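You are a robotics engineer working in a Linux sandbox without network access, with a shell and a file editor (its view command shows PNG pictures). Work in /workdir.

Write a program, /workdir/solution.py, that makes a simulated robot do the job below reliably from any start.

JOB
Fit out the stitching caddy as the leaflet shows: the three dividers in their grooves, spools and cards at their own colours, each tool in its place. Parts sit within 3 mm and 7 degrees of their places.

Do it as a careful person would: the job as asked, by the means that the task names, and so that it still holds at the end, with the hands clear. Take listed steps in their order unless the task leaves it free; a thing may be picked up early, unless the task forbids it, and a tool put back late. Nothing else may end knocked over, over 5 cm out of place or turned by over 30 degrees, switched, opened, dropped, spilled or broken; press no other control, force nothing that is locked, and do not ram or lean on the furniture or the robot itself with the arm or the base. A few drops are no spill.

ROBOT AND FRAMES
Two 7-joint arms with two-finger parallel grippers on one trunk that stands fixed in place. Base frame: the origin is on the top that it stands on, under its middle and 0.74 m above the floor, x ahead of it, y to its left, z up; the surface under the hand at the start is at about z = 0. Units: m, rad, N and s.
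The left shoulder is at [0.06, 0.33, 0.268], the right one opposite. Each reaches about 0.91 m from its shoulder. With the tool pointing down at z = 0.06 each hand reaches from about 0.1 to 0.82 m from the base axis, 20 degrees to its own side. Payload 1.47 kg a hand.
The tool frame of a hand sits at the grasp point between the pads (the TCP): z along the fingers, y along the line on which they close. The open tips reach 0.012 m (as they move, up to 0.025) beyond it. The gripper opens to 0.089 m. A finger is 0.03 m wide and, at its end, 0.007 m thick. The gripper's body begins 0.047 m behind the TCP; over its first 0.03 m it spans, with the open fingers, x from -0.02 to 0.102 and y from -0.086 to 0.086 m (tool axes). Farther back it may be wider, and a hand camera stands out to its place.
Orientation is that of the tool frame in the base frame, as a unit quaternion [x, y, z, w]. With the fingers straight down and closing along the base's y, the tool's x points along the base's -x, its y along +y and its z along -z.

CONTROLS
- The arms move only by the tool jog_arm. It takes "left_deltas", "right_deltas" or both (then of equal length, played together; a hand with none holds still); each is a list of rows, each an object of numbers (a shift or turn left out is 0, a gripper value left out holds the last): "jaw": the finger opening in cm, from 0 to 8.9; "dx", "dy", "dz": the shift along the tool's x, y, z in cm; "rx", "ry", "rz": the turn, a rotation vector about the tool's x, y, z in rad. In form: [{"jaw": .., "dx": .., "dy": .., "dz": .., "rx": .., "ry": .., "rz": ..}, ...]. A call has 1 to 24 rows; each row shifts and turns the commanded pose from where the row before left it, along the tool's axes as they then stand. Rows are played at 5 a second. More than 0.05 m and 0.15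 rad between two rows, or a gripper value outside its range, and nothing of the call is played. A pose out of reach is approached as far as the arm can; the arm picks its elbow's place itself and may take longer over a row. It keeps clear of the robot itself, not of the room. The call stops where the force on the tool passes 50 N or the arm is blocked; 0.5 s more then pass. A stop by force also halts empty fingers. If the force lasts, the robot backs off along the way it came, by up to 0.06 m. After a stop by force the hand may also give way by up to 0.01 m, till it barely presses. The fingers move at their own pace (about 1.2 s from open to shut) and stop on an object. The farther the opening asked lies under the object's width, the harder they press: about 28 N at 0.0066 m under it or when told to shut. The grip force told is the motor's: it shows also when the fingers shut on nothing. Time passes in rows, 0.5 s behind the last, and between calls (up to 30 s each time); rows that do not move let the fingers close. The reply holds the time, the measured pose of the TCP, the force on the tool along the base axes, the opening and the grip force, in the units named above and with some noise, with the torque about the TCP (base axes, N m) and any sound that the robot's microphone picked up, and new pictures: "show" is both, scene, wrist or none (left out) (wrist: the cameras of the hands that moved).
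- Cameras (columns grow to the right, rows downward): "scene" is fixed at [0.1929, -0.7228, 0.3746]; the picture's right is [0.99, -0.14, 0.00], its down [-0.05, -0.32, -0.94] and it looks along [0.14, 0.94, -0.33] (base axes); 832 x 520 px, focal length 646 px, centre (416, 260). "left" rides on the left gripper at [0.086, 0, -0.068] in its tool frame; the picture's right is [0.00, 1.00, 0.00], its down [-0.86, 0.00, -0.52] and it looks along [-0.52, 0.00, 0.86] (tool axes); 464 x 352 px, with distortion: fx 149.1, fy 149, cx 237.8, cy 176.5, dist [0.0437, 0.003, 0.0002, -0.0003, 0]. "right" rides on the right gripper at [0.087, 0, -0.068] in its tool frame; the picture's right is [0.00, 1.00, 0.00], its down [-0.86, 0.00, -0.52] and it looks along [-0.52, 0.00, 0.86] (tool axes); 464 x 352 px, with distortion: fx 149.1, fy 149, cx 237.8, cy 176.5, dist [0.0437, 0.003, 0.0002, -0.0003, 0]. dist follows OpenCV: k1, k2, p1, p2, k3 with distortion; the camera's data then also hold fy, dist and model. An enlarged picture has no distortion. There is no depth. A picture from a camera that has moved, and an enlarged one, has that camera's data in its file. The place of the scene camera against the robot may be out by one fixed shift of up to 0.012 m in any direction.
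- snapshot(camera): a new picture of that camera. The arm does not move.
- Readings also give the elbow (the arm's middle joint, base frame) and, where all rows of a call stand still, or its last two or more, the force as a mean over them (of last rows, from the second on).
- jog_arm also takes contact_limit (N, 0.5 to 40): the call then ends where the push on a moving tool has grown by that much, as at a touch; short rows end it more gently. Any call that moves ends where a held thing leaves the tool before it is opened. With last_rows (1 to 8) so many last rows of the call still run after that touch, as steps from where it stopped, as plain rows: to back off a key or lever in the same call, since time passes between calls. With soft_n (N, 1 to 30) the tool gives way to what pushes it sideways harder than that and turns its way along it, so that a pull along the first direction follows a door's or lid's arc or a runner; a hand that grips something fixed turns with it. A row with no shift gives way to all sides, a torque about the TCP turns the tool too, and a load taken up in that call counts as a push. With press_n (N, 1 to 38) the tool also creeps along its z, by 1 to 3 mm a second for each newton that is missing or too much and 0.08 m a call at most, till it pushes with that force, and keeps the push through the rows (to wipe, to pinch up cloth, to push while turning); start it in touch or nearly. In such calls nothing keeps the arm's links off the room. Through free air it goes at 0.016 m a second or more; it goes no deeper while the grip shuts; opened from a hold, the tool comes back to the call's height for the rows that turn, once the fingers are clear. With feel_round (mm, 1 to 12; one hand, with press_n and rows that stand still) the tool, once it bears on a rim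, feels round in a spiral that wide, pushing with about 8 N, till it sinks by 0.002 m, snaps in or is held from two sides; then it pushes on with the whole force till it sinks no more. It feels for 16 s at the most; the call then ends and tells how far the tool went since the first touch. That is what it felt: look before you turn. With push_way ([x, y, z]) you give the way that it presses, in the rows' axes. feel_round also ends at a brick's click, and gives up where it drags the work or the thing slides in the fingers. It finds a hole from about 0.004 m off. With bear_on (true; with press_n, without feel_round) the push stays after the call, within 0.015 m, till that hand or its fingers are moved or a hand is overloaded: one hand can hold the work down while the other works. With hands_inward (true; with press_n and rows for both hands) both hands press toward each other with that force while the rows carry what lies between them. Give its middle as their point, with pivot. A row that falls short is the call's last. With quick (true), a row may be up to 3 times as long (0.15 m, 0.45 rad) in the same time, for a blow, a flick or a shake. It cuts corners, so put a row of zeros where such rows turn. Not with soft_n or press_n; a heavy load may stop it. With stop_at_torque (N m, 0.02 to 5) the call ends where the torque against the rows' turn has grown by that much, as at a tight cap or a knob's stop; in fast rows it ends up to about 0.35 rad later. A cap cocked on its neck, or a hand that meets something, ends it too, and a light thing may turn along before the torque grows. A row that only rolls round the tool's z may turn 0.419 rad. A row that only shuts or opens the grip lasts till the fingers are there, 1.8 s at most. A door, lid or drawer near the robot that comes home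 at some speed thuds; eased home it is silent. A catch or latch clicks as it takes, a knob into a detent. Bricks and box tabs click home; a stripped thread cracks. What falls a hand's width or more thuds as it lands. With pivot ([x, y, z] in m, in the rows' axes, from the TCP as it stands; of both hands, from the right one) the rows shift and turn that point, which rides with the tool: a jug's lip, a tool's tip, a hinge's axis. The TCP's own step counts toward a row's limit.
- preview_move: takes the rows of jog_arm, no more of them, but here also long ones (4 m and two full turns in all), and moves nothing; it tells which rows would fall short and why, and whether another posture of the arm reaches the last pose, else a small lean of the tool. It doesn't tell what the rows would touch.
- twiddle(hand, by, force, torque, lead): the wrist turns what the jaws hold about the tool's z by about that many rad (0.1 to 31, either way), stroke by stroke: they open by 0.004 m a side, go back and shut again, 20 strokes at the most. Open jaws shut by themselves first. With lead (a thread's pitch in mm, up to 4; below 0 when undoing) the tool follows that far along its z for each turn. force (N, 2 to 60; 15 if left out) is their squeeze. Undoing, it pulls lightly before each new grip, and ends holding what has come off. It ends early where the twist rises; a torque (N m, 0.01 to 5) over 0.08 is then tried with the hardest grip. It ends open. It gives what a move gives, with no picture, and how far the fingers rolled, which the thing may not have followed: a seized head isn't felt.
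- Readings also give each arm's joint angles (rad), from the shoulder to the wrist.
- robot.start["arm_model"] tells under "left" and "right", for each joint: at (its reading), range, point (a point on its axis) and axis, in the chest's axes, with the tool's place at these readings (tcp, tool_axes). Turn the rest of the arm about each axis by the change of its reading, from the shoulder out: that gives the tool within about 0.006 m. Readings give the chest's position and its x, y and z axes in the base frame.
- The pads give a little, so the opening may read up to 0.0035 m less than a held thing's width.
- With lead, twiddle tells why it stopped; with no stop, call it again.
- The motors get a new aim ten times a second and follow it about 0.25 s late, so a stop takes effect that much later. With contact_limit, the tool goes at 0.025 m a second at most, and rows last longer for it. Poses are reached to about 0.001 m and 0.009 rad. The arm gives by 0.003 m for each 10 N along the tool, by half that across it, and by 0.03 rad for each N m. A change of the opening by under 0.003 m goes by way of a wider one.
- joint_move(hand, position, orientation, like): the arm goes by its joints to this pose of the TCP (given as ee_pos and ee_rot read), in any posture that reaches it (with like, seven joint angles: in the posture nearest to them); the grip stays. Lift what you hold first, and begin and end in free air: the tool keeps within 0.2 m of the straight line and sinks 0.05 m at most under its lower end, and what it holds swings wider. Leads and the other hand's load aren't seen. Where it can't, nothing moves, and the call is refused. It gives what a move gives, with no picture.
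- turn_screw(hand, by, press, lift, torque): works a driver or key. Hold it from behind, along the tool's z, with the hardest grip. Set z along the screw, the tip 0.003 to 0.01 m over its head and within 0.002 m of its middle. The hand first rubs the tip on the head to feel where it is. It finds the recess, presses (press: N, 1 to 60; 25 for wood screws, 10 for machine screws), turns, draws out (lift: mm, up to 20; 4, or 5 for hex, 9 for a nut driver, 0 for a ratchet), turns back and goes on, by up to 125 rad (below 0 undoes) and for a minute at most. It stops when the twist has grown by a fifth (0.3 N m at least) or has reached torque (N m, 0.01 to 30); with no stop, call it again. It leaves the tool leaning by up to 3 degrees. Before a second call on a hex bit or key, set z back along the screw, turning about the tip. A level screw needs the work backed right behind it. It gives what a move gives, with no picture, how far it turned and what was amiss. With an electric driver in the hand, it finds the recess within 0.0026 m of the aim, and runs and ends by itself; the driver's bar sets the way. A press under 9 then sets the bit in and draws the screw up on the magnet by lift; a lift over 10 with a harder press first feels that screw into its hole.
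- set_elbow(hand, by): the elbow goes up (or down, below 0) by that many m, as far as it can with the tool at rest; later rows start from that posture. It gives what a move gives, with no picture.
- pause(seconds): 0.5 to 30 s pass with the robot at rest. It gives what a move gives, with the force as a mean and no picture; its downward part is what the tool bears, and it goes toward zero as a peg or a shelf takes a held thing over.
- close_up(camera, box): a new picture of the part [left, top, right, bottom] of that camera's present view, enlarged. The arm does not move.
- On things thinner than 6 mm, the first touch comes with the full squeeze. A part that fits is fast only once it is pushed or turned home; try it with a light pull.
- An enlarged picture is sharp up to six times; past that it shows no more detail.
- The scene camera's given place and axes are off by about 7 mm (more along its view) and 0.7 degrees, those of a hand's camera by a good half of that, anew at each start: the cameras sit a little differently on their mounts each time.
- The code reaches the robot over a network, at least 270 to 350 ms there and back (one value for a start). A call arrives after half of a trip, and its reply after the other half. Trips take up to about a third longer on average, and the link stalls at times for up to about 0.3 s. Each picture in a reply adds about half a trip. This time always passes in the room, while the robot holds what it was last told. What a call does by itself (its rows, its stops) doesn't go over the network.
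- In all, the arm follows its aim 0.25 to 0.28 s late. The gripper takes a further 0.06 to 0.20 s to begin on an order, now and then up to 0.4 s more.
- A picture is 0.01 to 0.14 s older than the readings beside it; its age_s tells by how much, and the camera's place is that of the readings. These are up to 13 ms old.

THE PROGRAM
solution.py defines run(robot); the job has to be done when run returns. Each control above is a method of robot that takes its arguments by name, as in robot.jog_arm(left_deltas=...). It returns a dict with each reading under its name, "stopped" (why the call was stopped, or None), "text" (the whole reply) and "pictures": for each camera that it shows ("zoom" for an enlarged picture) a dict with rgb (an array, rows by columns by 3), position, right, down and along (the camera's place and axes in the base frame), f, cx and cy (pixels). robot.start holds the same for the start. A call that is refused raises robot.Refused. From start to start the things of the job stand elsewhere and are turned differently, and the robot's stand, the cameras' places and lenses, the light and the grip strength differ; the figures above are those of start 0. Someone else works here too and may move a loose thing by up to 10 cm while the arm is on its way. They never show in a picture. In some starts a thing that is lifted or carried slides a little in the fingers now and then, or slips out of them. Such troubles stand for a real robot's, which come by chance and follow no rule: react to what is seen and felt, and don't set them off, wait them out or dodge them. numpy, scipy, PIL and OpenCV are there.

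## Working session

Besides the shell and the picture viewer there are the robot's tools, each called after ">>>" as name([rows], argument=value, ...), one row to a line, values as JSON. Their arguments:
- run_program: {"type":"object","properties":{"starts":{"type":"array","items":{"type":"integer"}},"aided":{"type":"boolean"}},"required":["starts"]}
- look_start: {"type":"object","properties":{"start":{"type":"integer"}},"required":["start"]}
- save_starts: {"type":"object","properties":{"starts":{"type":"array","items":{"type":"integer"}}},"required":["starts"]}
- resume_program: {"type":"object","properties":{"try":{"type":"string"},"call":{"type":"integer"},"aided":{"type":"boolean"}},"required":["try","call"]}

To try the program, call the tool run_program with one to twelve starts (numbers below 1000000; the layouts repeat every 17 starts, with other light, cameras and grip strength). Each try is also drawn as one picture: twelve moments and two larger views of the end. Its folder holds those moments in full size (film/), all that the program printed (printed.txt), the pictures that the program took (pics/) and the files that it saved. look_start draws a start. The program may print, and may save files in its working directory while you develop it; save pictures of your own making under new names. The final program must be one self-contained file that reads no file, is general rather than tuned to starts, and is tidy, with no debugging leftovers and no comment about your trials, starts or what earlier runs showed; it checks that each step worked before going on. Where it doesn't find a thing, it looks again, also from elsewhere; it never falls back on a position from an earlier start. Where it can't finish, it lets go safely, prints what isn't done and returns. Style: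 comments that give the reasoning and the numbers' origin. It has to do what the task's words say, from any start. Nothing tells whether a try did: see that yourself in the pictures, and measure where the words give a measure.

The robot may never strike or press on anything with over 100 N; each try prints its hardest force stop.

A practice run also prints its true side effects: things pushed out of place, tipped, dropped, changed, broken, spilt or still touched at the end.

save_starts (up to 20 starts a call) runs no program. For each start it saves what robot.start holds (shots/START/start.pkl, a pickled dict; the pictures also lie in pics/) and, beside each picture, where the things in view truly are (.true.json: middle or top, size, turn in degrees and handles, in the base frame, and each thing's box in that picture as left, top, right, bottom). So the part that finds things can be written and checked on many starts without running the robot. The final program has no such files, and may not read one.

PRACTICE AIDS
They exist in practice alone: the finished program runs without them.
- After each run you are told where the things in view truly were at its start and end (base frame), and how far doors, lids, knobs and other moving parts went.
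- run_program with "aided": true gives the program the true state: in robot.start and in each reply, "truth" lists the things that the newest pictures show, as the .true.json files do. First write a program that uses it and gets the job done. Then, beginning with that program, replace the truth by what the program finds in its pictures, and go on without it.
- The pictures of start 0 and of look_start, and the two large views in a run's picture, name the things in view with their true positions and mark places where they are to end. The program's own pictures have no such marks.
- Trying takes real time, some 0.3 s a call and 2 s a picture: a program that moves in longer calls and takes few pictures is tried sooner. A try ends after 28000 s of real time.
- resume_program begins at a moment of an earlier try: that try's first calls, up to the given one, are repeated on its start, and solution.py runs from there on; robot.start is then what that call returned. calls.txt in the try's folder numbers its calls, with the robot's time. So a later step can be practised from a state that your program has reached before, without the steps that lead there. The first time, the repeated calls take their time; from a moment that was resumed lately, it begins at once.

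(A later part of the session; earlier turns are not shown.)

```bash
cd /workdir; cat src/30_things.py src/35_gripper.py src/40_views.py
```

```text
# ---------------------------------------------------------------------------
# The kit, in mm, as measured in enlarged pictures. Each part has its origin in
# the middle of its foot and z up; a flat part lies in its x-z plane. The caddy
# has x along its length, from the spools to the cards.
# ---------------------------------------------------------------------------

FLOOR = 8.0           # top of the caddy's felt
RIM = 35.8            # top of its walls
ROW = 36.0            # the two rows of places lie this far to either side
GROOVE = 38.0         # the short dividers stand this far from the middle
PEGS = {"blue": (-59, -ROW), "green": (-95, -ROW), "yellow": (-59, ROW), "red": (-95, ROW)}
SLOTS = {"teal": (95, -ROW), "orange": (59, -ROW), "purple": (95, ROW), "pink": (59, ROW)}
RING, CUP, POST = (0, -ROW), (-17, ROW), (18, ROW)
SIDES = (-1, 1)


def caddy_shape():
    shape = Shape()
    long, wide, long_in, wide_in = 119.65, 74.65, 113.2, 68.2
    shape.box((-long_in, long_in), (-wide_in, wide_in), (0, FLOOR), "felt", edges=False)
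    for s in SIDES:
        shape.box((-long, long), (s * wide_in, s * wide), (0, RIM), "walnut", edges=False)
        shape.box((s * long_in, s * long), (-wide, wide), (0, RIM), "walnut", edges=False)
        for x, y, z, out in ((long, wide, RIM, s), (long_in, wide_in, RIM, -s), (long_in, wide_in, FLOOR, -s)):
            shape.line((-x, s * y, z), (x, s * y, z), UP, (0, out, 0))
            shape.line((s * x, -y, z), (s * x, y, z), UP, (out, 0, 0))
        for k in SIDES:
            shape.box((s * long_in, s * (long_in - 4)), (k * 3.5, k * 7.45), (FLOOR, RIM), "walnut")
            for x in (-GROOVE, GROOVE):
                shape.box((x + k * 3.5, x + k * 7.45), (s * wide_in, s * (wide_in - 4)), (FLOOR, RIM), "walnut")
    for colour, (x, y) in PEGS.items():
        shape.lathe(x, y, [(11.9, FLOOR, colour), (11.9, FLOOR + 0.2, colour)])
        shape.lathe(x, y, [(3.1, FLOOR, colour), (3.1, 30.25, colour), (2.15, 32, colour)])
    for colour, (x, y) in SLOTS.items():
        top = 16.6
        for s in SIDES:
            shape.box((x + s * 1.6, x + s * 5.85), (y - 21.9, y + 21.9), (FLOOR, top), colour, edges=False)
            shape.box((x - 5.85, x + 5.85), (y + s * 17.8, y + s * 21.9), (FLOOR, top), colour, edges=False)
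            for dx, dy, z, out in ((5.85, 21.9, FLOOR, s), (5.85, 21.9, top, s), (1.6, 17.8, top, -s)):
                shape.line((x + s * dx, y - dy, z), (x + s * dx, y + dy, z), UP, (out, 0, 0))
                shape.line((x - dx, y + s * dy, z), (x + dx, y + s * dy, z), UP, (0, out, 0))
    shape.lathe(*RING, [(23.25, FLOOR, "oak"), (23.25, 15.2, "oak")], bore=19.7)
    shape.lathe(*CUP, [(13.3, FLOOR, "oak"), (13.3, 21.2, "oak")], bore=9.55)
    shape.lathe(*POST, [(r, z, "oak") for r, z in ((9.4, FLOOR), (9.4, 28), (6.1, 28), (6.1, 38.2), (5, 40.2))])
    return shape


def spool_shape(colour):
    return Shape().lathe(0, 0, [(14.9, 0, "beech"), (14.9, 3, "beech"), (13.5, 3, "beech"), (13.5, 37, colour),
                                (14.9, 37, "beech"), (14.9, 40, "beech")], bore=4.15)


def pincushion_shape():
    return Shape().lathe(0, 0, [(18.0, 0, "oak"), (18.95, 1, "oak"), (18.95, 30, "oak"), (18.2, 30, "oak"),
                                (19.2, 35.5, "velvet"), (15.7, 43.5, "velvet"), (12.7, 46, "velvet"),
                                (3, 48, "velvet")])


def needle_case_shape():
    return Shape().lathe(0, 0, [(8.0, 0, "enamel"), (8.87, 1.5, "enamel"), (8.87, 46, "enamel"), (8.87, 49, "brass"),
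                                (8.87, 62, "enamel"), (6.9, 65, "enamel"), (2, 67, "enamel")])


def thimble_shape():
    return Shape().lathe(0, 0, [(r, z, "steel") for r, z in ((9.5, 0), (9.5, 2), (8.95, 3), (7.63, 18.5), (5.5, 21.6))])


def mirrored(half):
    """A whole outline from its right half, which runs from the foot to the top."""
    return half + [(-x, z) for x, z in reversed(half)]


def card_shape(colour):
    shape = Shape().box((-13.5, 13.5), (-3.6, 3.6), (13, 34.3), colour)
    for half in ([(17, 0), (17, 11), (14, 11.8)], [(14, 34.3), (17, 35.2), (17, 44.2), (15.5, 45.7)]):
        shape.slab(mirrored(half), 2.1, "white").outline(mirrored(half), 2.1)
    return shape


def short_divider_shape():
    shape = Shape().outline([(-67.3, 0), (67.3, 0), (67.3, 28), (5.35, 28), (3.6, 26.25), (3.6, 13.7),
                             (-3.6, 13.7), (-3.6, 26.25), (-5.35, 28), (-67.3, 28)], 5.9)
    for xs, zs in (((-67.3, 67.3), (0, 13.7)), ((-67.3, -3.6), (13.7, 28)), ((3.6, 67.3), (13.7, 28))):
        shape.box(xs, (-2.95, 2.95), zs, "oak", edges=False)
    return shape


def handle_divider_shape():
    shape = Shape()
    shape.outline(mirrored([(34.5, 0), (34.5, 14.4), (41.5, 14.4), (41.5, 0), (112.4, 0), (112.4, 28), (62, 28),
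                            (43, 69), (40.7, 72.8), (34.6, 75.5)]), 5.9)
    shape.outline(mirrored([(23, 61.4), (28, 56.9), (28, 48.4), (23, 43.9)]), 5.9)
    for half in ([(34.5, 0), (34.5, 14.4)], [(112.4, 14.4), (112.4, 28)], [(62, 28), (54.6, 43.9)],
                 [(46.5, 61.4), (40.7, 72.8), (34.6, 75.5)]):
        shape.slab(mirrored(half), 5.9, "oak")
    for s in SIDES:
        shape.slab([(s * 28, 43.9), (s * 54.6, 43.9), (s * 46.5, 61.4), (s * 28, 61.4)], 5.9, "oak")
        shape.box((s * 41.5, s * 112.4), (-2.95, 2.95), (0, 14.4), "oak", edges=False)
    return shape


def rack_shape(length, width, height, colour):
    return Shape().box((-length / 2, length / 2), (-width / 2, width / 2), (0, height), colour)


class Thing(Body):
    """key is the colour to look for; after a turn by period about its z it looks the same (0: round)."""

    def __init__(self, name, shape, key, period):
        super().__init__(shape)
        self.name, self.key, self.period = name, key, period

    @property
    def middle(self):
        return carry(self.pose, self.shape.middle)

    @property
    def cloud(self):
        return carry(self.pose, self.shape.cloud)


class Part(Thing):
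    """place: x, y, z and turn of its seat in the caddy. entry: height of the rim that its foot
    meets first. The pads take it at the height hold, where it is width wide."""

    def __init__(self, name, shape, key, period, place, entry, hold, width):
        super().__init__(name, shape, key, period)
        x, y, z, yaw = place
        self.seat = upright(x * MM, y * MM, yaw, z * MM)
        self.entry, self.hold, self.width = (entry - z) * MM, hold * MM, width * MM
        self.seated = False


def parts_in_order():
    """The leaflet's steps: short dividers, spools, cards, tools, and the handle divider last."""
    flat, across = math.pi, math.pi / 2
    return (
        [Part("short divider", short_divider_shape(), "oak", flat, (s * GROOVE, 0, FLOOR, across), RIM, 22, 5.9)
         for s in SIDES]
        # The pads stay above the caddy's walls on a spool, and above the floss on a card.
        + [Part(f"{colour} spool", spool_shape(colour), colour, 0, (*xy, FLOOR, 0), 32, 37, 29.8)
           for colour, xy in PEGS.items()]
        + [Part(f"{colour} card", card_shape(colour), colour, flat, (*xy, FLOOR, across), 16.6, 44, 2.1)
           for colour, xy in SLOTS.items()]
        + [Part("thimble", thimble_shape(), "steel", 0, (*POST, 28, 0), 40.2, 13, 17.6),
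           Part("needle case", needle_case_shape(), "enamel", 0, (*CUP, FLOOR, 0), 21.2, 54, 17.7),
           Part("pincushion", pincushion_shape(), "velvet", 0, (*RING, FLOOR, 0), 15.2, 28, 38),
           Part("handle divider", handle_divider_shape(), "oak", flat, (0, 0, FLOOR, 0), RIM, 64, 5.9)])


# ---------------------------------------------------------------------------
# The gripper, in mm along the tool's axes: the sizes that are given, and what
# each hand's camera shows of its own fingers and of the other hand.
# ---------------------------------------------------------------------------

WIDE_OPEN = 0.089
# Where a hand's camera is said to sit. The camera's place in a picture is steadier
# than the reading of the tool's pose, so the tool's pose is taken from it.
CAMERA_SEAT = pose((0.0865, 0, -0.068), np.array([[0, 1, 0], [-0.8556, 0, -0.5176], [-0.5176, 0, 0.8556]]).T)


def tip_depth(opening):
    """How far the fingertips reach beyond the TCP: the fingers swing on 55 mm links."""
    return (math.sqrt(55 ** 2 - (opening / MM / 2 - 9) ** 2) - 29.9) * MM


@functools.cache
def gripper_shape(opening_mm, whole=True):
    """The whole hand, or only what its own camera sees of it."""
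    shape = Shape()
    pad, tip = opening_mm / 2, tip_depth(opening_mm * MM) / MM
    for s in SIDES:
        shape.box((-15, 15), (s * pad, s * (pad + 7)), (tip - 40, tip), "black")
        shape.box((-9, 9), (s * (pad + 7), s * (pad + 14)), (tip - 40, tip - 11), "black", edges=False)
        link = [(pad + 2, tip - 38), (pad + 18, tip - 38), (55 + opening_mm * 0.42, -42), (pad * 0.5, -55)]
        shape.piece([(x, s * y, z) for x in (-13, 13) for y, z in link], "black")
    shape.box((-27, 27), (-55, 55), (-80, -47), "white", edges=False)
    if whole:
        shape.box((-58, 50), (-55, 55), (-260, -80), "white", edges=False)
        shape.box((27, 104), (-18, 18), (-110, -62), "black", edges=False)
    return shape


# ---------------------------------------------------------------------------
# Pictures, and fitting the edges of a shape to them.
# ---------------------------------------------------------------------------

# The tones of the colours (see View.tone), less that of the table in the same camera.
COLOURS = {
    "table": (0, 0, 0), "felt": (0.17, -0.20, -0.11), "walnut": (0.38, -0.29, -0.91),
    "oak": (0.33, -0.42, -0.30), "beech": (0.31, -0.36, -0.13), "birch": (0.22, -0.28, 0.03),
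    "pine": (0.34, -0.46, -0.16), "red": (0.95, -0.05, -1.0), "yellow": (0.29, -0.85, -0.50),
    "green": (-0.17, -0.48, -0.95), "blue": (-0.14, 0.29, -0.90), "teal": (-0.48, -0.10, -0.82),
    "orange": (0.70, -0.66, -0.65), "purple": (0.38, 0.33, -0.75), "pink": (0.64, 0.09, -0.40),
    "velvet": (0.88, -0.05, -0.59), "enamel": (-0.42, 0.0, -0.82), "brass": (0.2, -0.5, -0.5),
    "steel": (0.06, -0.03, -0.15), "white": (0.14, -0.11, -0.03),
}


class View:
    """An enlarged picture (these have no distortion), with the fingers as they stood in it."""

    # Brightness and two colour differences: an edge may show in any of them.
    CHANNELS = np.array([[0.33, 0.34, 0.33], [1, -1, 0], [0.5, 0.5, -1]], np.float32)

    def __init__(self, picture, camera, fingers=None):
        left, _, right = np.linalg.svd(np.stack([picture[k] for k in ("right", "down", "along")], 1))
        self.told = pose(picture["position"], left @ right)
        self.camera = camera
        self.fingers = fingers
        self.focal = picture["f"]
        self.centre = np.array([picture["cx"], picture["cy"]]) - 0.5   # told from the pixel's corner
        self.rgb = np.asarray(picture["rgb"])
        self.size = np.array(self.rgb.shape[1::-1])
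        self.maps = {}

    @property
    def pose(self):
        return self.told @ self.camera.pose

    def channels(self):
        return cv2.GaussianBlur(self.rgb.astype(np.float32), (0, 0), 0.7) @ self.CHANNELS.T

    def tone(self):
        """log(red / green), log(blue / green) and log(brightness); the 8 calms the grain in the dark."""
        logs = np.log(cv2.GaussianBlur(self.rgb.astype(np.float32), (0, 0), 1.0) + 8)
        return logs @ np.array([[1, -1, 0], [0, -1, 1], [1 / 3] * 3], np.float32).T

    def clear(self):
        """1 where the hand's own fingers are not in the picture."""
        mask = np.ones(self.rgb.shape[:2], np.uint8)
        for corners in self.fingers.shape.corners.reshape(-1, 8, 3):
            pixels = self.project(carry(self.fingers.pose, corners))[0]
            cv2.fillConvexPoly(mask, cv2.convexHull(pixels.round().astype(np.int32)), 0)
        return cv2.erode(mask, np.ones((5, 5), np.uint8))

    def likeness(self, colour):
        """From 0 to 255: how like that colour each pixel is."""
        if colour not in self.maps:
            red, blue, light = cv2.split(self.tone - self.camera.table)
            mean_red, mean_blue, mean_light = COLOURS[colour]
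            strength, hue = math.hypot(mean_red, mean_blue), math.atan2(mean_blue, mean_red)
            # Shade and sheen change how strong a colour looks by a quarter, but hardly its hue.
            along = (red * math.cos(hue) + blue * math.sin(hue) - strength) / (0.018 + 0.22 * strength)
            across = (blue * math.cos(hue) - red * math.sin(hue)) / (0.018 + 0.06 * strength)
            off = along ** 2 + across ** 2 + ((light - mean_light) / 0.4) ** 2
            result = 255 / (1 + (off / 4) ** 2)
            if colour != "table":
                result *= 1 - self.likeness("table") / np.float32(255)
            self.maps[colour] = result.astype(np.uint8)
        return self.maps[colour]

    def rays(self, pixels):
        return np.column_stack([(pixels - self.centre) / self.focal, np.ones(len(pixels))]) @ self.pose[:3, :3].T

    def pixels(self, local):
        """The pixels of points in the camera's frame, and which of them are in the picture."""
        depth = np.maximum(local[..., 2:], 0.01)
        pixels = local[..., :2] / depth * self.focal + self.centre
        return pixels, (local[..., 2] > 0.01) & ((pixels > 3) & (pixels < self.size - 4)).all(-1)

    def project(self, points):
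        return self.pixels(carry(inverse(self.pose), points))

    def hidden(self, points, bodies):
        """Which points lie behind the fingers or behind one of these bodies."""
        eye = self.pose[:3, 3]
        short_of_point = 1 - 0.6 * MM / np.linalg.norm(points - eye, axis=1)
        result = np.zeros(len(points), bool)
        for body in list(bodies) + ([self.fingers] if self.fingers else []):
            into = inverse(body.pose)
            result |= body.shape.entry(carry(into, eye), carry(into, points))[0] < short_of_point
        return result

    def nearest_edges(self, pixels, normals, reach):
        """How far along each normal the best edge lies, in pixels, and its strength."""
        steps = np.arange(-reach - 1.5, reach + 1.51, 0.5)
        along = normals[:, ::-1] * (-1, 1)
        profile = 0
        for offset in (-1.5, 0, 1.5):
            at = (pixels[:, None] + normals[:, None] * steps[:, None] + along[:, None] * offset).astype(np.float32)
            profile = profile + cv2.remap(self.channels, at[..., 0], at[..., 1], cv2.INTER_LINEAR,
                                          borderMode=cv2.BORDER_REPLICATE) / 3
        slope = np.linalg.norm(profile[:, 2:] - profile[:, :-2], axis=2)
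        before, middle, after, steps = slope[:, :-2], slope[:, 1:-1], slope[:, 2:], steps[2:-2]
        merit = np.where((middle >= after) & (middle > before), middle * np.exp(-0.72 * (steps / reach) ** 2), 0)
        best = merit.argmax(1)
        a, b, c = (m[np.arange(len(best)), best] for m in (before, middle, after))
        return steps[best] + 0.25 * (a - c) / np.minimum(a - 2 * b + c, -1e-6), b * (merit.max(1) > 0)


def edge_terms(view, body, others, reach):
    """For each edge point in sight: the miss in pixels, a weight, and how the miss changes
    with the poses of the body and of the camera."""
    to_camera = inverse(view.pose) @ body.pose
    points, tangents, shown = body.shape.all_edges(inverse(to_camera)[:3, 3])
    local = carry(to_camera, points)
    pixels, inside = view.pixels(local)
    keep = np.flatnonzero(shown & inside)
    keep = keep[~view.hidden(carry(body.pose, points[keep]), {body, *others})]
    if not len(keep):
        return np.zeros(0), np.zeros(0), np.zeros((0, 6)), np.zeros((0, 6))
    points, local, pixels = points[keep], local[keep], pixels[keep]
    along = unit(view.pixels(local + tangents[keep] @ to_camera[:3, :3].T * 1e-4)[0] - pixels)
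    normals = along[:, ::-1] * (-1, 1)
    miss, strength = view.nearest_edges(pixels, normals, max(1.5, reach * view.focal / np.median(local[:, 2])))
    depth = local[:, 2:]
    rate = np.hstack([normals, -(normals * local[:, :2]).sum(1, keepdims=True) / depth]) * view.focal / depth
    own = rate @ to_camera[:3, :3]
    # Grain alone makes slopes of up to some 4 grey levels a pixel; 20 is a plain edge.
    weight = np.where(strength > 4, np.minimum(strength / 20, 1), 0)
    return miss, weight, np.hstack([own, np.cross(points, own)]), -np.hstack([rate, np.cross(local, rate)])


def fit(views, bodies, doubts, reaches, others=()):
    """Move bodies and cameras till the edges of the bodies lie on those in the pictures.

    doubts gives, for all that may move, how far it may be off: three shifts and three
    turns in its own axes. reaches (mm) tell how far to look for an edge, round by round.
    Returns the share of the edge points in sight that have met their edge."""
    movers = list(doubts)
    stiffness = 1 / np.maximum(np.concatenate([doubts[m] for m in movers]), 1e-7) ** 2
    total = np.zeros(len(stiffness))
    for reach in reaches:
        misses, weights, rates = [], [], []
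        for view, body in itertools.product(views, bodies):
            miss, weight, by_body, by_camera = edge_terms(view, body, [*bodies, *others], reach * MM)
            misses.append(miss)
            weights.append(weight)
            rates.append(np.hstack([by_body * (m is body) + by_camera * (m is view.camera) for m in movers]))
        miss, weight, rate = np.concatenate(misses), np.concatenate(weights), np.vstack(rates)
        if np.count_nonzero(weight) < 8:
            return 0.0
        step = np.zeros(len(total))
        for _ in range(10):
            left = miss - rate @ step
            spread = max(0.3, 1.5 * np.median(np.abs(left[weight > 0])))
            # Neighbouring points err alike, so each counts as if it were good to 3 spreads.
            trust = weight / (1 + (left / spread) ** 2) / (3 * spread) ** 2
            step = np.linalg.solve((rate.T * trust) @ rate + np.diag(stiffness),
                                   (rate.T * trust) @ miss - stiffness * total)
        total += step
        for mover, six in zip(movers, step.reshape(-1, 6)):
            mover.pose = mover.pose @ nudge(six)
    return float(np.mean((weight > 0) & (np.abs(miss - rate @ step) < 1.2)))
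```

```bash
cd /workdir; cat src/50_search.py src/60_hand.py
```

```text
# ---------------------------------------------------------------------------
# Finding a thing by its colours: many poses are tried at once.
# ---------------------------------------------------------------------------

GOOD_FIT = 0.78       # of a thing in its true pose some 0.9 of the edges fit, in a false one under 0.6


def table_tone(views):
    """The tone of the pale blue table: the commonest one near where it usually lies."""
    tones = np.vstack([view.tone[::6, ::6].reshape(-1, 3) for view in views])
    tones = tones[(np.hypot(tones[:, 0] + 0.09, tones[:, 1] - 0.04) < 0.13) & (tones[:, 2] > 4.6)]
    crowd = cKDTree(tones[::8, :2]).query_ball_point(tones[::40, :2], 0.015, return_length=True)
    near = np.linalg.norm(tones[:, :2] - tones[::40][crowd.argmax(), :2], axis=1) < 0.02
    return np.median(tones[near], 0)


def colour_score(views, shape, poses, doubt=0.3):
    """For each pose, from 0 to 1: how far the shape's colours are where it would be, and
    are not just outside it. doubt is how many blank views count against all of them."""
    total, weight = np.zeros(len(poses)), np.full(len(poses), doubt)
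    for view in views:
        to_camera = (inverse(view.pose) @ poses).astype(np.float32)
        centres = to_camera[:, :3, :3] @ shape.middle + to_camera[:, :3, 3]
        margin = shape.size / 2 * view.focal / np.maximum(centres[:, 2:], 0.05)
        near = (np.abs(view.pixels(centres)[0] - view.size / 2) < view.size / 2 + margin).all(1)
        if not near.any():
            continue
        axes, origins = to_camera[near, :3, :3], to_camera[near, None, :3, 3]
        sight = np.einsum("nij,ni->nj", axes, -unit(centres[near]))

        def sample(points, weights, colour):
            pixels, inside = view.pixels(points.astype(np.float32) @ axes.transpose(0, 2, 1) + origins)
            column, row = np.where(inside[..., None], pixels + 0.5, 0).astype(int).transpose(2, 0, 1)
            seen = weights * inside * view.clear[row, column]
            return np.array([(seen * view.likeness(colour)[row, column]).sum(1) / 255, seen.sum(1), weights.sum(1)])

        on = off = 0
        for colour, (points, normals, halo, ways) in shape.swatches.items():
            on = on + sample(points, np.maximum(sight @ normals.T, 0), colour)
            off = off + sample(halo, np.abs(sight @ ways.T) < 0.35, colour)
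        share = on[1] / (on[2] + 1e-6)
        total[near] += share * (on[0] / (on[1] + 1e-6) - (off[0] + 0.1) / (off[1] + 1))
        weight[near] += share
    return total / weight


def jostle(shape, start, spread, count, chance):
    """Poses strewn round a start. spread: shifts along the shape's axes, turns about its middle."""
    steps = chance.normal(size=(count, 6)) * spread
    moves = np.tile(np.eye(4), (count, 1, 1))
    moves[:, :3, :3] = turn(steps[:, 3:])
    moves[:, :3, 3] = shape.middle + steps[:, :3] - moves[:, :3, :3] @ shape.middle
    return start @ moves


def polish(views, shape, start, spread, chance):
    """The pose near a start at which the colours fit best."""
    for k in range(4):
        poses = jostle(shape, start, np.multiply(spread, 0.55 ** k), 40 * np.count_nonzero(spread), chance)
        poses[0] = start
        start = poses[colour_score(views, shape, poses, doubt=0.05).argmax()]
    return start


def on_table(thing, where, shift):
    """The doubts of a thing that rests on the table in this pose: it can only slide and turn."""
    up = np.abs(where[2, :3])
    still_round = np.array([1, 1, thing.period > 0])
    return np.concatenate([(1 - up) * shift, up * still_round * 2 * shift / thing.shape.size])


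def lock_on(views, thing, doubt, others=(), tries=4):
    """Fit a thing's edges from its present pose; where few of them fit, try again from other
    poses near by. Returns the share of edges that fit."""
    chance = np.random.default_rng(0)
    start, best = thing.pose, (-1.0, thing.pose)
    first_reach = min(max(doubt[:3]) / MM, 5.0, thing.shape.size / MM / 10)
    for k in range(tries):
        if k:
            guess = jostle(thing.shape, start, np.multiply(doubt, 0.5 * (k > 1)), 1, chance)[0]
            thing.pose = polish(views, thing.shape, guess, doubt, chance)
        share = fit(views, [thing], {thing: doubt}, np.geomspace(max(first_reach, 1), 0.7, 6), others)
        best = max(best, (share, thing.pose), key=lambda entry: entry[0])
        if share > GOOD_FIT:
            break
        thing.pose = start
    share, thing.pose = best
    return share


def search(views, thing, rests, allowed, others=()):
    """The likeliest poses of a thing that lies in one of these ways, as (merit, pose), best first.
    Each patch of its key colour is tried at every turn; then its edges have to fit as well."""
    shape, chance, found = thing.shape, np.random.default_rng(0), []
    cell = max(shape.size / 25, 0.004)
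    for rest in rests:
        period = thing.period if rest[2, 2] > 0.9 else 2 * math.pi
        count = max(1, round(period / min(0.35, 0.025 / shape.size)))
        turned = np.array([upright(0, 0, period * k / count) @ rest for k in range(count)])
        keys = turned[:, :3, :3] @ shape.swatches[thing.key][0].mean(0) + turned[:, :3, 3]
        spots = []
        for view in views:
            rows, columns = np.nonzero((view.likeness(thing.key)[::3, ::3] > 150) & (view.clear[::3, ::3] > 0))
            rays, eye = view.rays(np.column_stack([columns, rows]) * 3.0), view.pose[:3, 3]
            rays = rays[rays[:, 2] < -0.3]
            spots.append(eye + rays * (keys[0, 2] - eye[2]) / rays[:, 2:])
        spots = np.unique(np.round(np.vstack(spots)[:, :2] / cell), axis=0) * cell
        spots = spots[allowed(spots)]
        if not len(spots):
            continue
        poses = np.tile(turned, (len(spots), 1, 1, 1))
        poses[..., :2, 3] += spots[:, None] - keys[:, :2]
        poses = poses.reshape(-1, 4, 4)
        scores = np.concatenate([colour_score(views, shape, poses[k:k + 3000]) for k in range(0, len(poses), 3000)])
        middles = poses[:, :3, :3] @ shape.middle + poses[:, :3, 3]
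        for _ in range(4):
            best = scores.argmax()
            if scores[best] < 0.1:
                break
            scores[np.linalg.norm(middles - middles[best], axis=1) < min(shape.size / 2, 0.03)] = 0
            doubt = on_table(thing, rest, cell)
            trial = Body(shape, polish(views, shape, poses[best], doubt, chance))
            near = [view for view in views if view.project(carry(trial.pose, shape.corners))[1].any()]
            share = lock_on(near, trial, doubt, others, tries=1)
            found.append((share * colour_score(views, shape, trial.pose[None])[0], trial.pose))
    return sorted(found, key=lambda entry: -entry[0])


# ---------------------------------------------------------------------------
# An arm with its gripper and camera.
# ---------------------------------------------------------------------------

class Setback(Exception):
    """A step did not come out as it should."""


DOWN = np.diag([1.0, -1.0, -1.0])


def pointing_down(position, heading, lean=0.0):
    """A tool pose. heading is the side that the camera is on; a lean above 0 raises the camera."""
    return pose(position, turn(UP * heading) @ DOWN @ turn([0, lean, 0]))


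def heading_of(tool):
    _, _, z, w = Rotation.from_matrix(tool[:3, :3] @ DOWN).as_quat()
    return 2 * math.atan2(z, w)


def shifted(where, shift):
    return pose(shift) @ where


def between(a, b, share):
    return pose(a[:3, 3] + share * (b[:3, 3] - a[:3, 3]), a[:3, :3] @ turn(share * rotation_of(inverse(a) @ b)))


class Hand:
    def __init__(self, robot, side):
        self.robot, self.side = robot, side
        self.sign = 1 if side == "left" else -1
        self.shoulder = np.array([0.06, 0.33 * self.sign])
        self.lens = robot.start["pictures"][side]
        self.camera = Body(where=np.eye(4))    # how the camera sits off its told place
        self.reading = robot.start
        self.trim = np.eye(4)                  # from the tool's reading to its pose by the camera's place
        self.parked = False
        self.part = self.in_hand = None        # what it holds, and that part's pose in the tool frame

    # -- readings

    def read(self, name):
        return self.reading[f"{self.side}_{name}"]

    @property
    def tool_reading(self):
        return pose(self.read("ee_pos"), Rotation.from_quat(self.read("ee_rot")).as_matrix())

    @property
    def tool(self):
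        return self.tool_reading @ self.trim

    def note(self, reply):
        self.reading, self.parked = reply, False
        if self.part:
            self.part.pose = self.tool @ self.in_hand

    # -- ways

    def polar(self, tool):
        """Bearing and distance from the shoulder, and the heading against that bearing. The last
        wrist joint follows that heading and cannot pass half a turn."""
        offset = tool[:2, 3] - self.shoulder
        bearing = math.atan2(offset[1], offset[0])
        return np.array([bearing, np.linalg.norm(offset), wrap(heading_of(tool) - bearing)])

    def route(self, start, end):
        """Poses from start to end round the shoulder, so that the arm need not fold or unwind."""
        a, b = self.polar(start), self.polar(end)
        unturned = [upright(0, 0, -heading_of(tool)) @ tool for tool in (start, end)]
        count = min(5, 1 + int(max(abs(b[0] - a[0]) / 0.35, abs(b[2] - a[2]) / 1.2)))
        poses = []
        for share in np.arange(1, count + 1) / count:
            bearing, distance, heading = a + share * (b - a)
            step = upright(0, 0, bearing + heading) @ between(*unturned, share)
            step[:2, 3] = self.shoulder + distance * np.array([math.cos(bearing), math.sin(bearing)])
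            poses.append(step)
        return poses

    def strain(self, tool):
        """How awkward a tool pose is for this arm. The wrist, 0.25 m behind the TCP, can be
        from 0.17 to 0.71 m from the shoulder's axis."""
        _, distance, heading = self.polar(tool @ pose((0, 0, -0.25)))
        if not 0.165 < distance < 0.715 or abs(heading) > 2.8:
            return math.inf
        return (max(0.26 - distance, 0) / 0.1) ** 2 + (max(distance - 0.55, 0) / 0.12) ** 2 + (heading / 2.4) ** 4

    def rows(self, poses, step, turn_step):
        rows, last = [], self.tool
        for target in poses:
            count = math.ceil(max(np.linalg.norm(target[:3, 3] - last[:3, 3]) / step,
                                  np.linalg.norm(rotation_of(inverse(last) @ target)) / turn_step, 1e-3))
            stops = [between(last, target, k / count) for k in range(count + 1)]
            for a, b in zip(stops, stops[1:]):
                change = inverse(a) @ b
                numbers = [*(change[:3, 3] * 100), *rotation_of(change)]
                rows.append(dict(zip(("dx", "dy", "dz", "rx", "ry", "rz"), map(float, numbers))))
            last = target
        return rows

    def reaches(self, poses):
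        try:
            reply = self.robot.preview_move(**{f"{self.side}_deltas": self.rows(poses, 2.0, 3.0)})
        except self.robot.Refused:
            return False
        return "fall short" not in reply["text"]

    # -- moves

    def jog(self, rows, **options):
        self.note(self.robot.jog_arm(**{f"{self.side}_deltas": rows}, **options))
        return not self.reading["stopped"]

    def move(self, *poses, touch=None):
        """Go through these poses; False if the move was stopped. With touch (N), slowly and by feel."""
        if touch:
            rows, options = self.rows(poses, 0.003, 0.03), {"contact_limit": touch}
        else:
            rows, options = self.rows(poses, *((0.02, 0.09) if self.part else (0.04, 0.14))), {}
        return all(self.jog(rows[k:k + 24], **options) for k in range(0, len(rows), 24))

    def swing(self, tool):
        """Go by the joints, high over the table, into the plain posture with the elbow up."""
        bearing, _, heading = self.polar(tool)
        target = tool @ inverse(self.trim)
        try:
            self.note(self.robot.joint_move(
                hand=self.side, position=target[:3, 3].tolist(),
                orientation=Rotation.from_matrix(target[:3, :3]).as_quat().tolist(),
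                like=[float(-self.sign * bearing), -0.3, 0.0, 2.2, 0.0, 1.1, float(self.sign * heading)]))
        except self.robot.Refused:
            return False
        return not self.reading["stopped"]

    def rise(self, height):
        if self.tool[2, 3] < height - 0.002:
            self.move(shifted(self.tool, UP * (height - self.tool[2, 3])))

    def station(self, bearing, distance, height):
        spot = self.shoulder + distance * np.array([math.cos(bearing), math.sin(bearing)])
        return pointing_down((*spot, height), bearing)

    def park(self):
        if not self.parked:
            self.rise(0.22)
            self.parked = self.swing(self.station(self.sign * 0.95, 0.33, 0.33))

    def set_jaw(self, opening):
        return self.jog([{"jaw": float(np.clip(opening, 0, WIDE_OPEN) * 100)}])

    # -- pictures

    def zoom(self, box):
        picture = self.robot.close_up(camera=self.side, box=[int(round(b)) for b in box])["pictures"]["zoom"]
        view = View(picture, self.camera)
        tool = view.told @ inverse(CAMERA_SEAT)
        view.fingers = Body(gripper_shape(round(self.read("opening") / MM), False), tool)
        self.trim = inverse(self.tool_reading) @ tool
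        if self.part:
            self.part.pose = tool @ self.in_hand
        return view

    def look(self, points):
        """An enlarged picture that takes in these points, as far as the camera sees them."""
        lens = self.lens
        size = np.array(lens["rgb"].shape[1::-1])
        local = carry(inverse(self.tool @ CAMERA_SEAT @ self.camera.pose), points)
        flat = local[:, :2] / np.maximum(local[:, 2:], 0.02)
        square = (flat ** 2).sum(1, keepdims=True)
        pixels = flat * (1 + lens["dist"][0] * square + lens["dist"][1] * square ** 2) * lens["f"]
        pixels = np.clip(pixels + (lens["cx"], lens["cy"]), 0, size)
        # Past six times an enlargement shows no more.
        half = size / 2 * np.clip((np.ptp(pixels, axis=0) / size).max(), 1 / 6, 0.8)
        middle = np.clip((pixels.min(0) + pixels.max(0)) / 2, half, size - half)
        return self.zoom([*(middle - half), *(middle + half)])

    def look_all_round(self):
        """Four pictures that cover the view down to the palm."""
        return [self.zoom([x, y, x + 200, y + 152]) for x in (38, 238) for y in (0, 140)]


def box_round(centre, half):
    return centre + np.array(list(itertools.product(SIDES, repeat=3))) * half
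```

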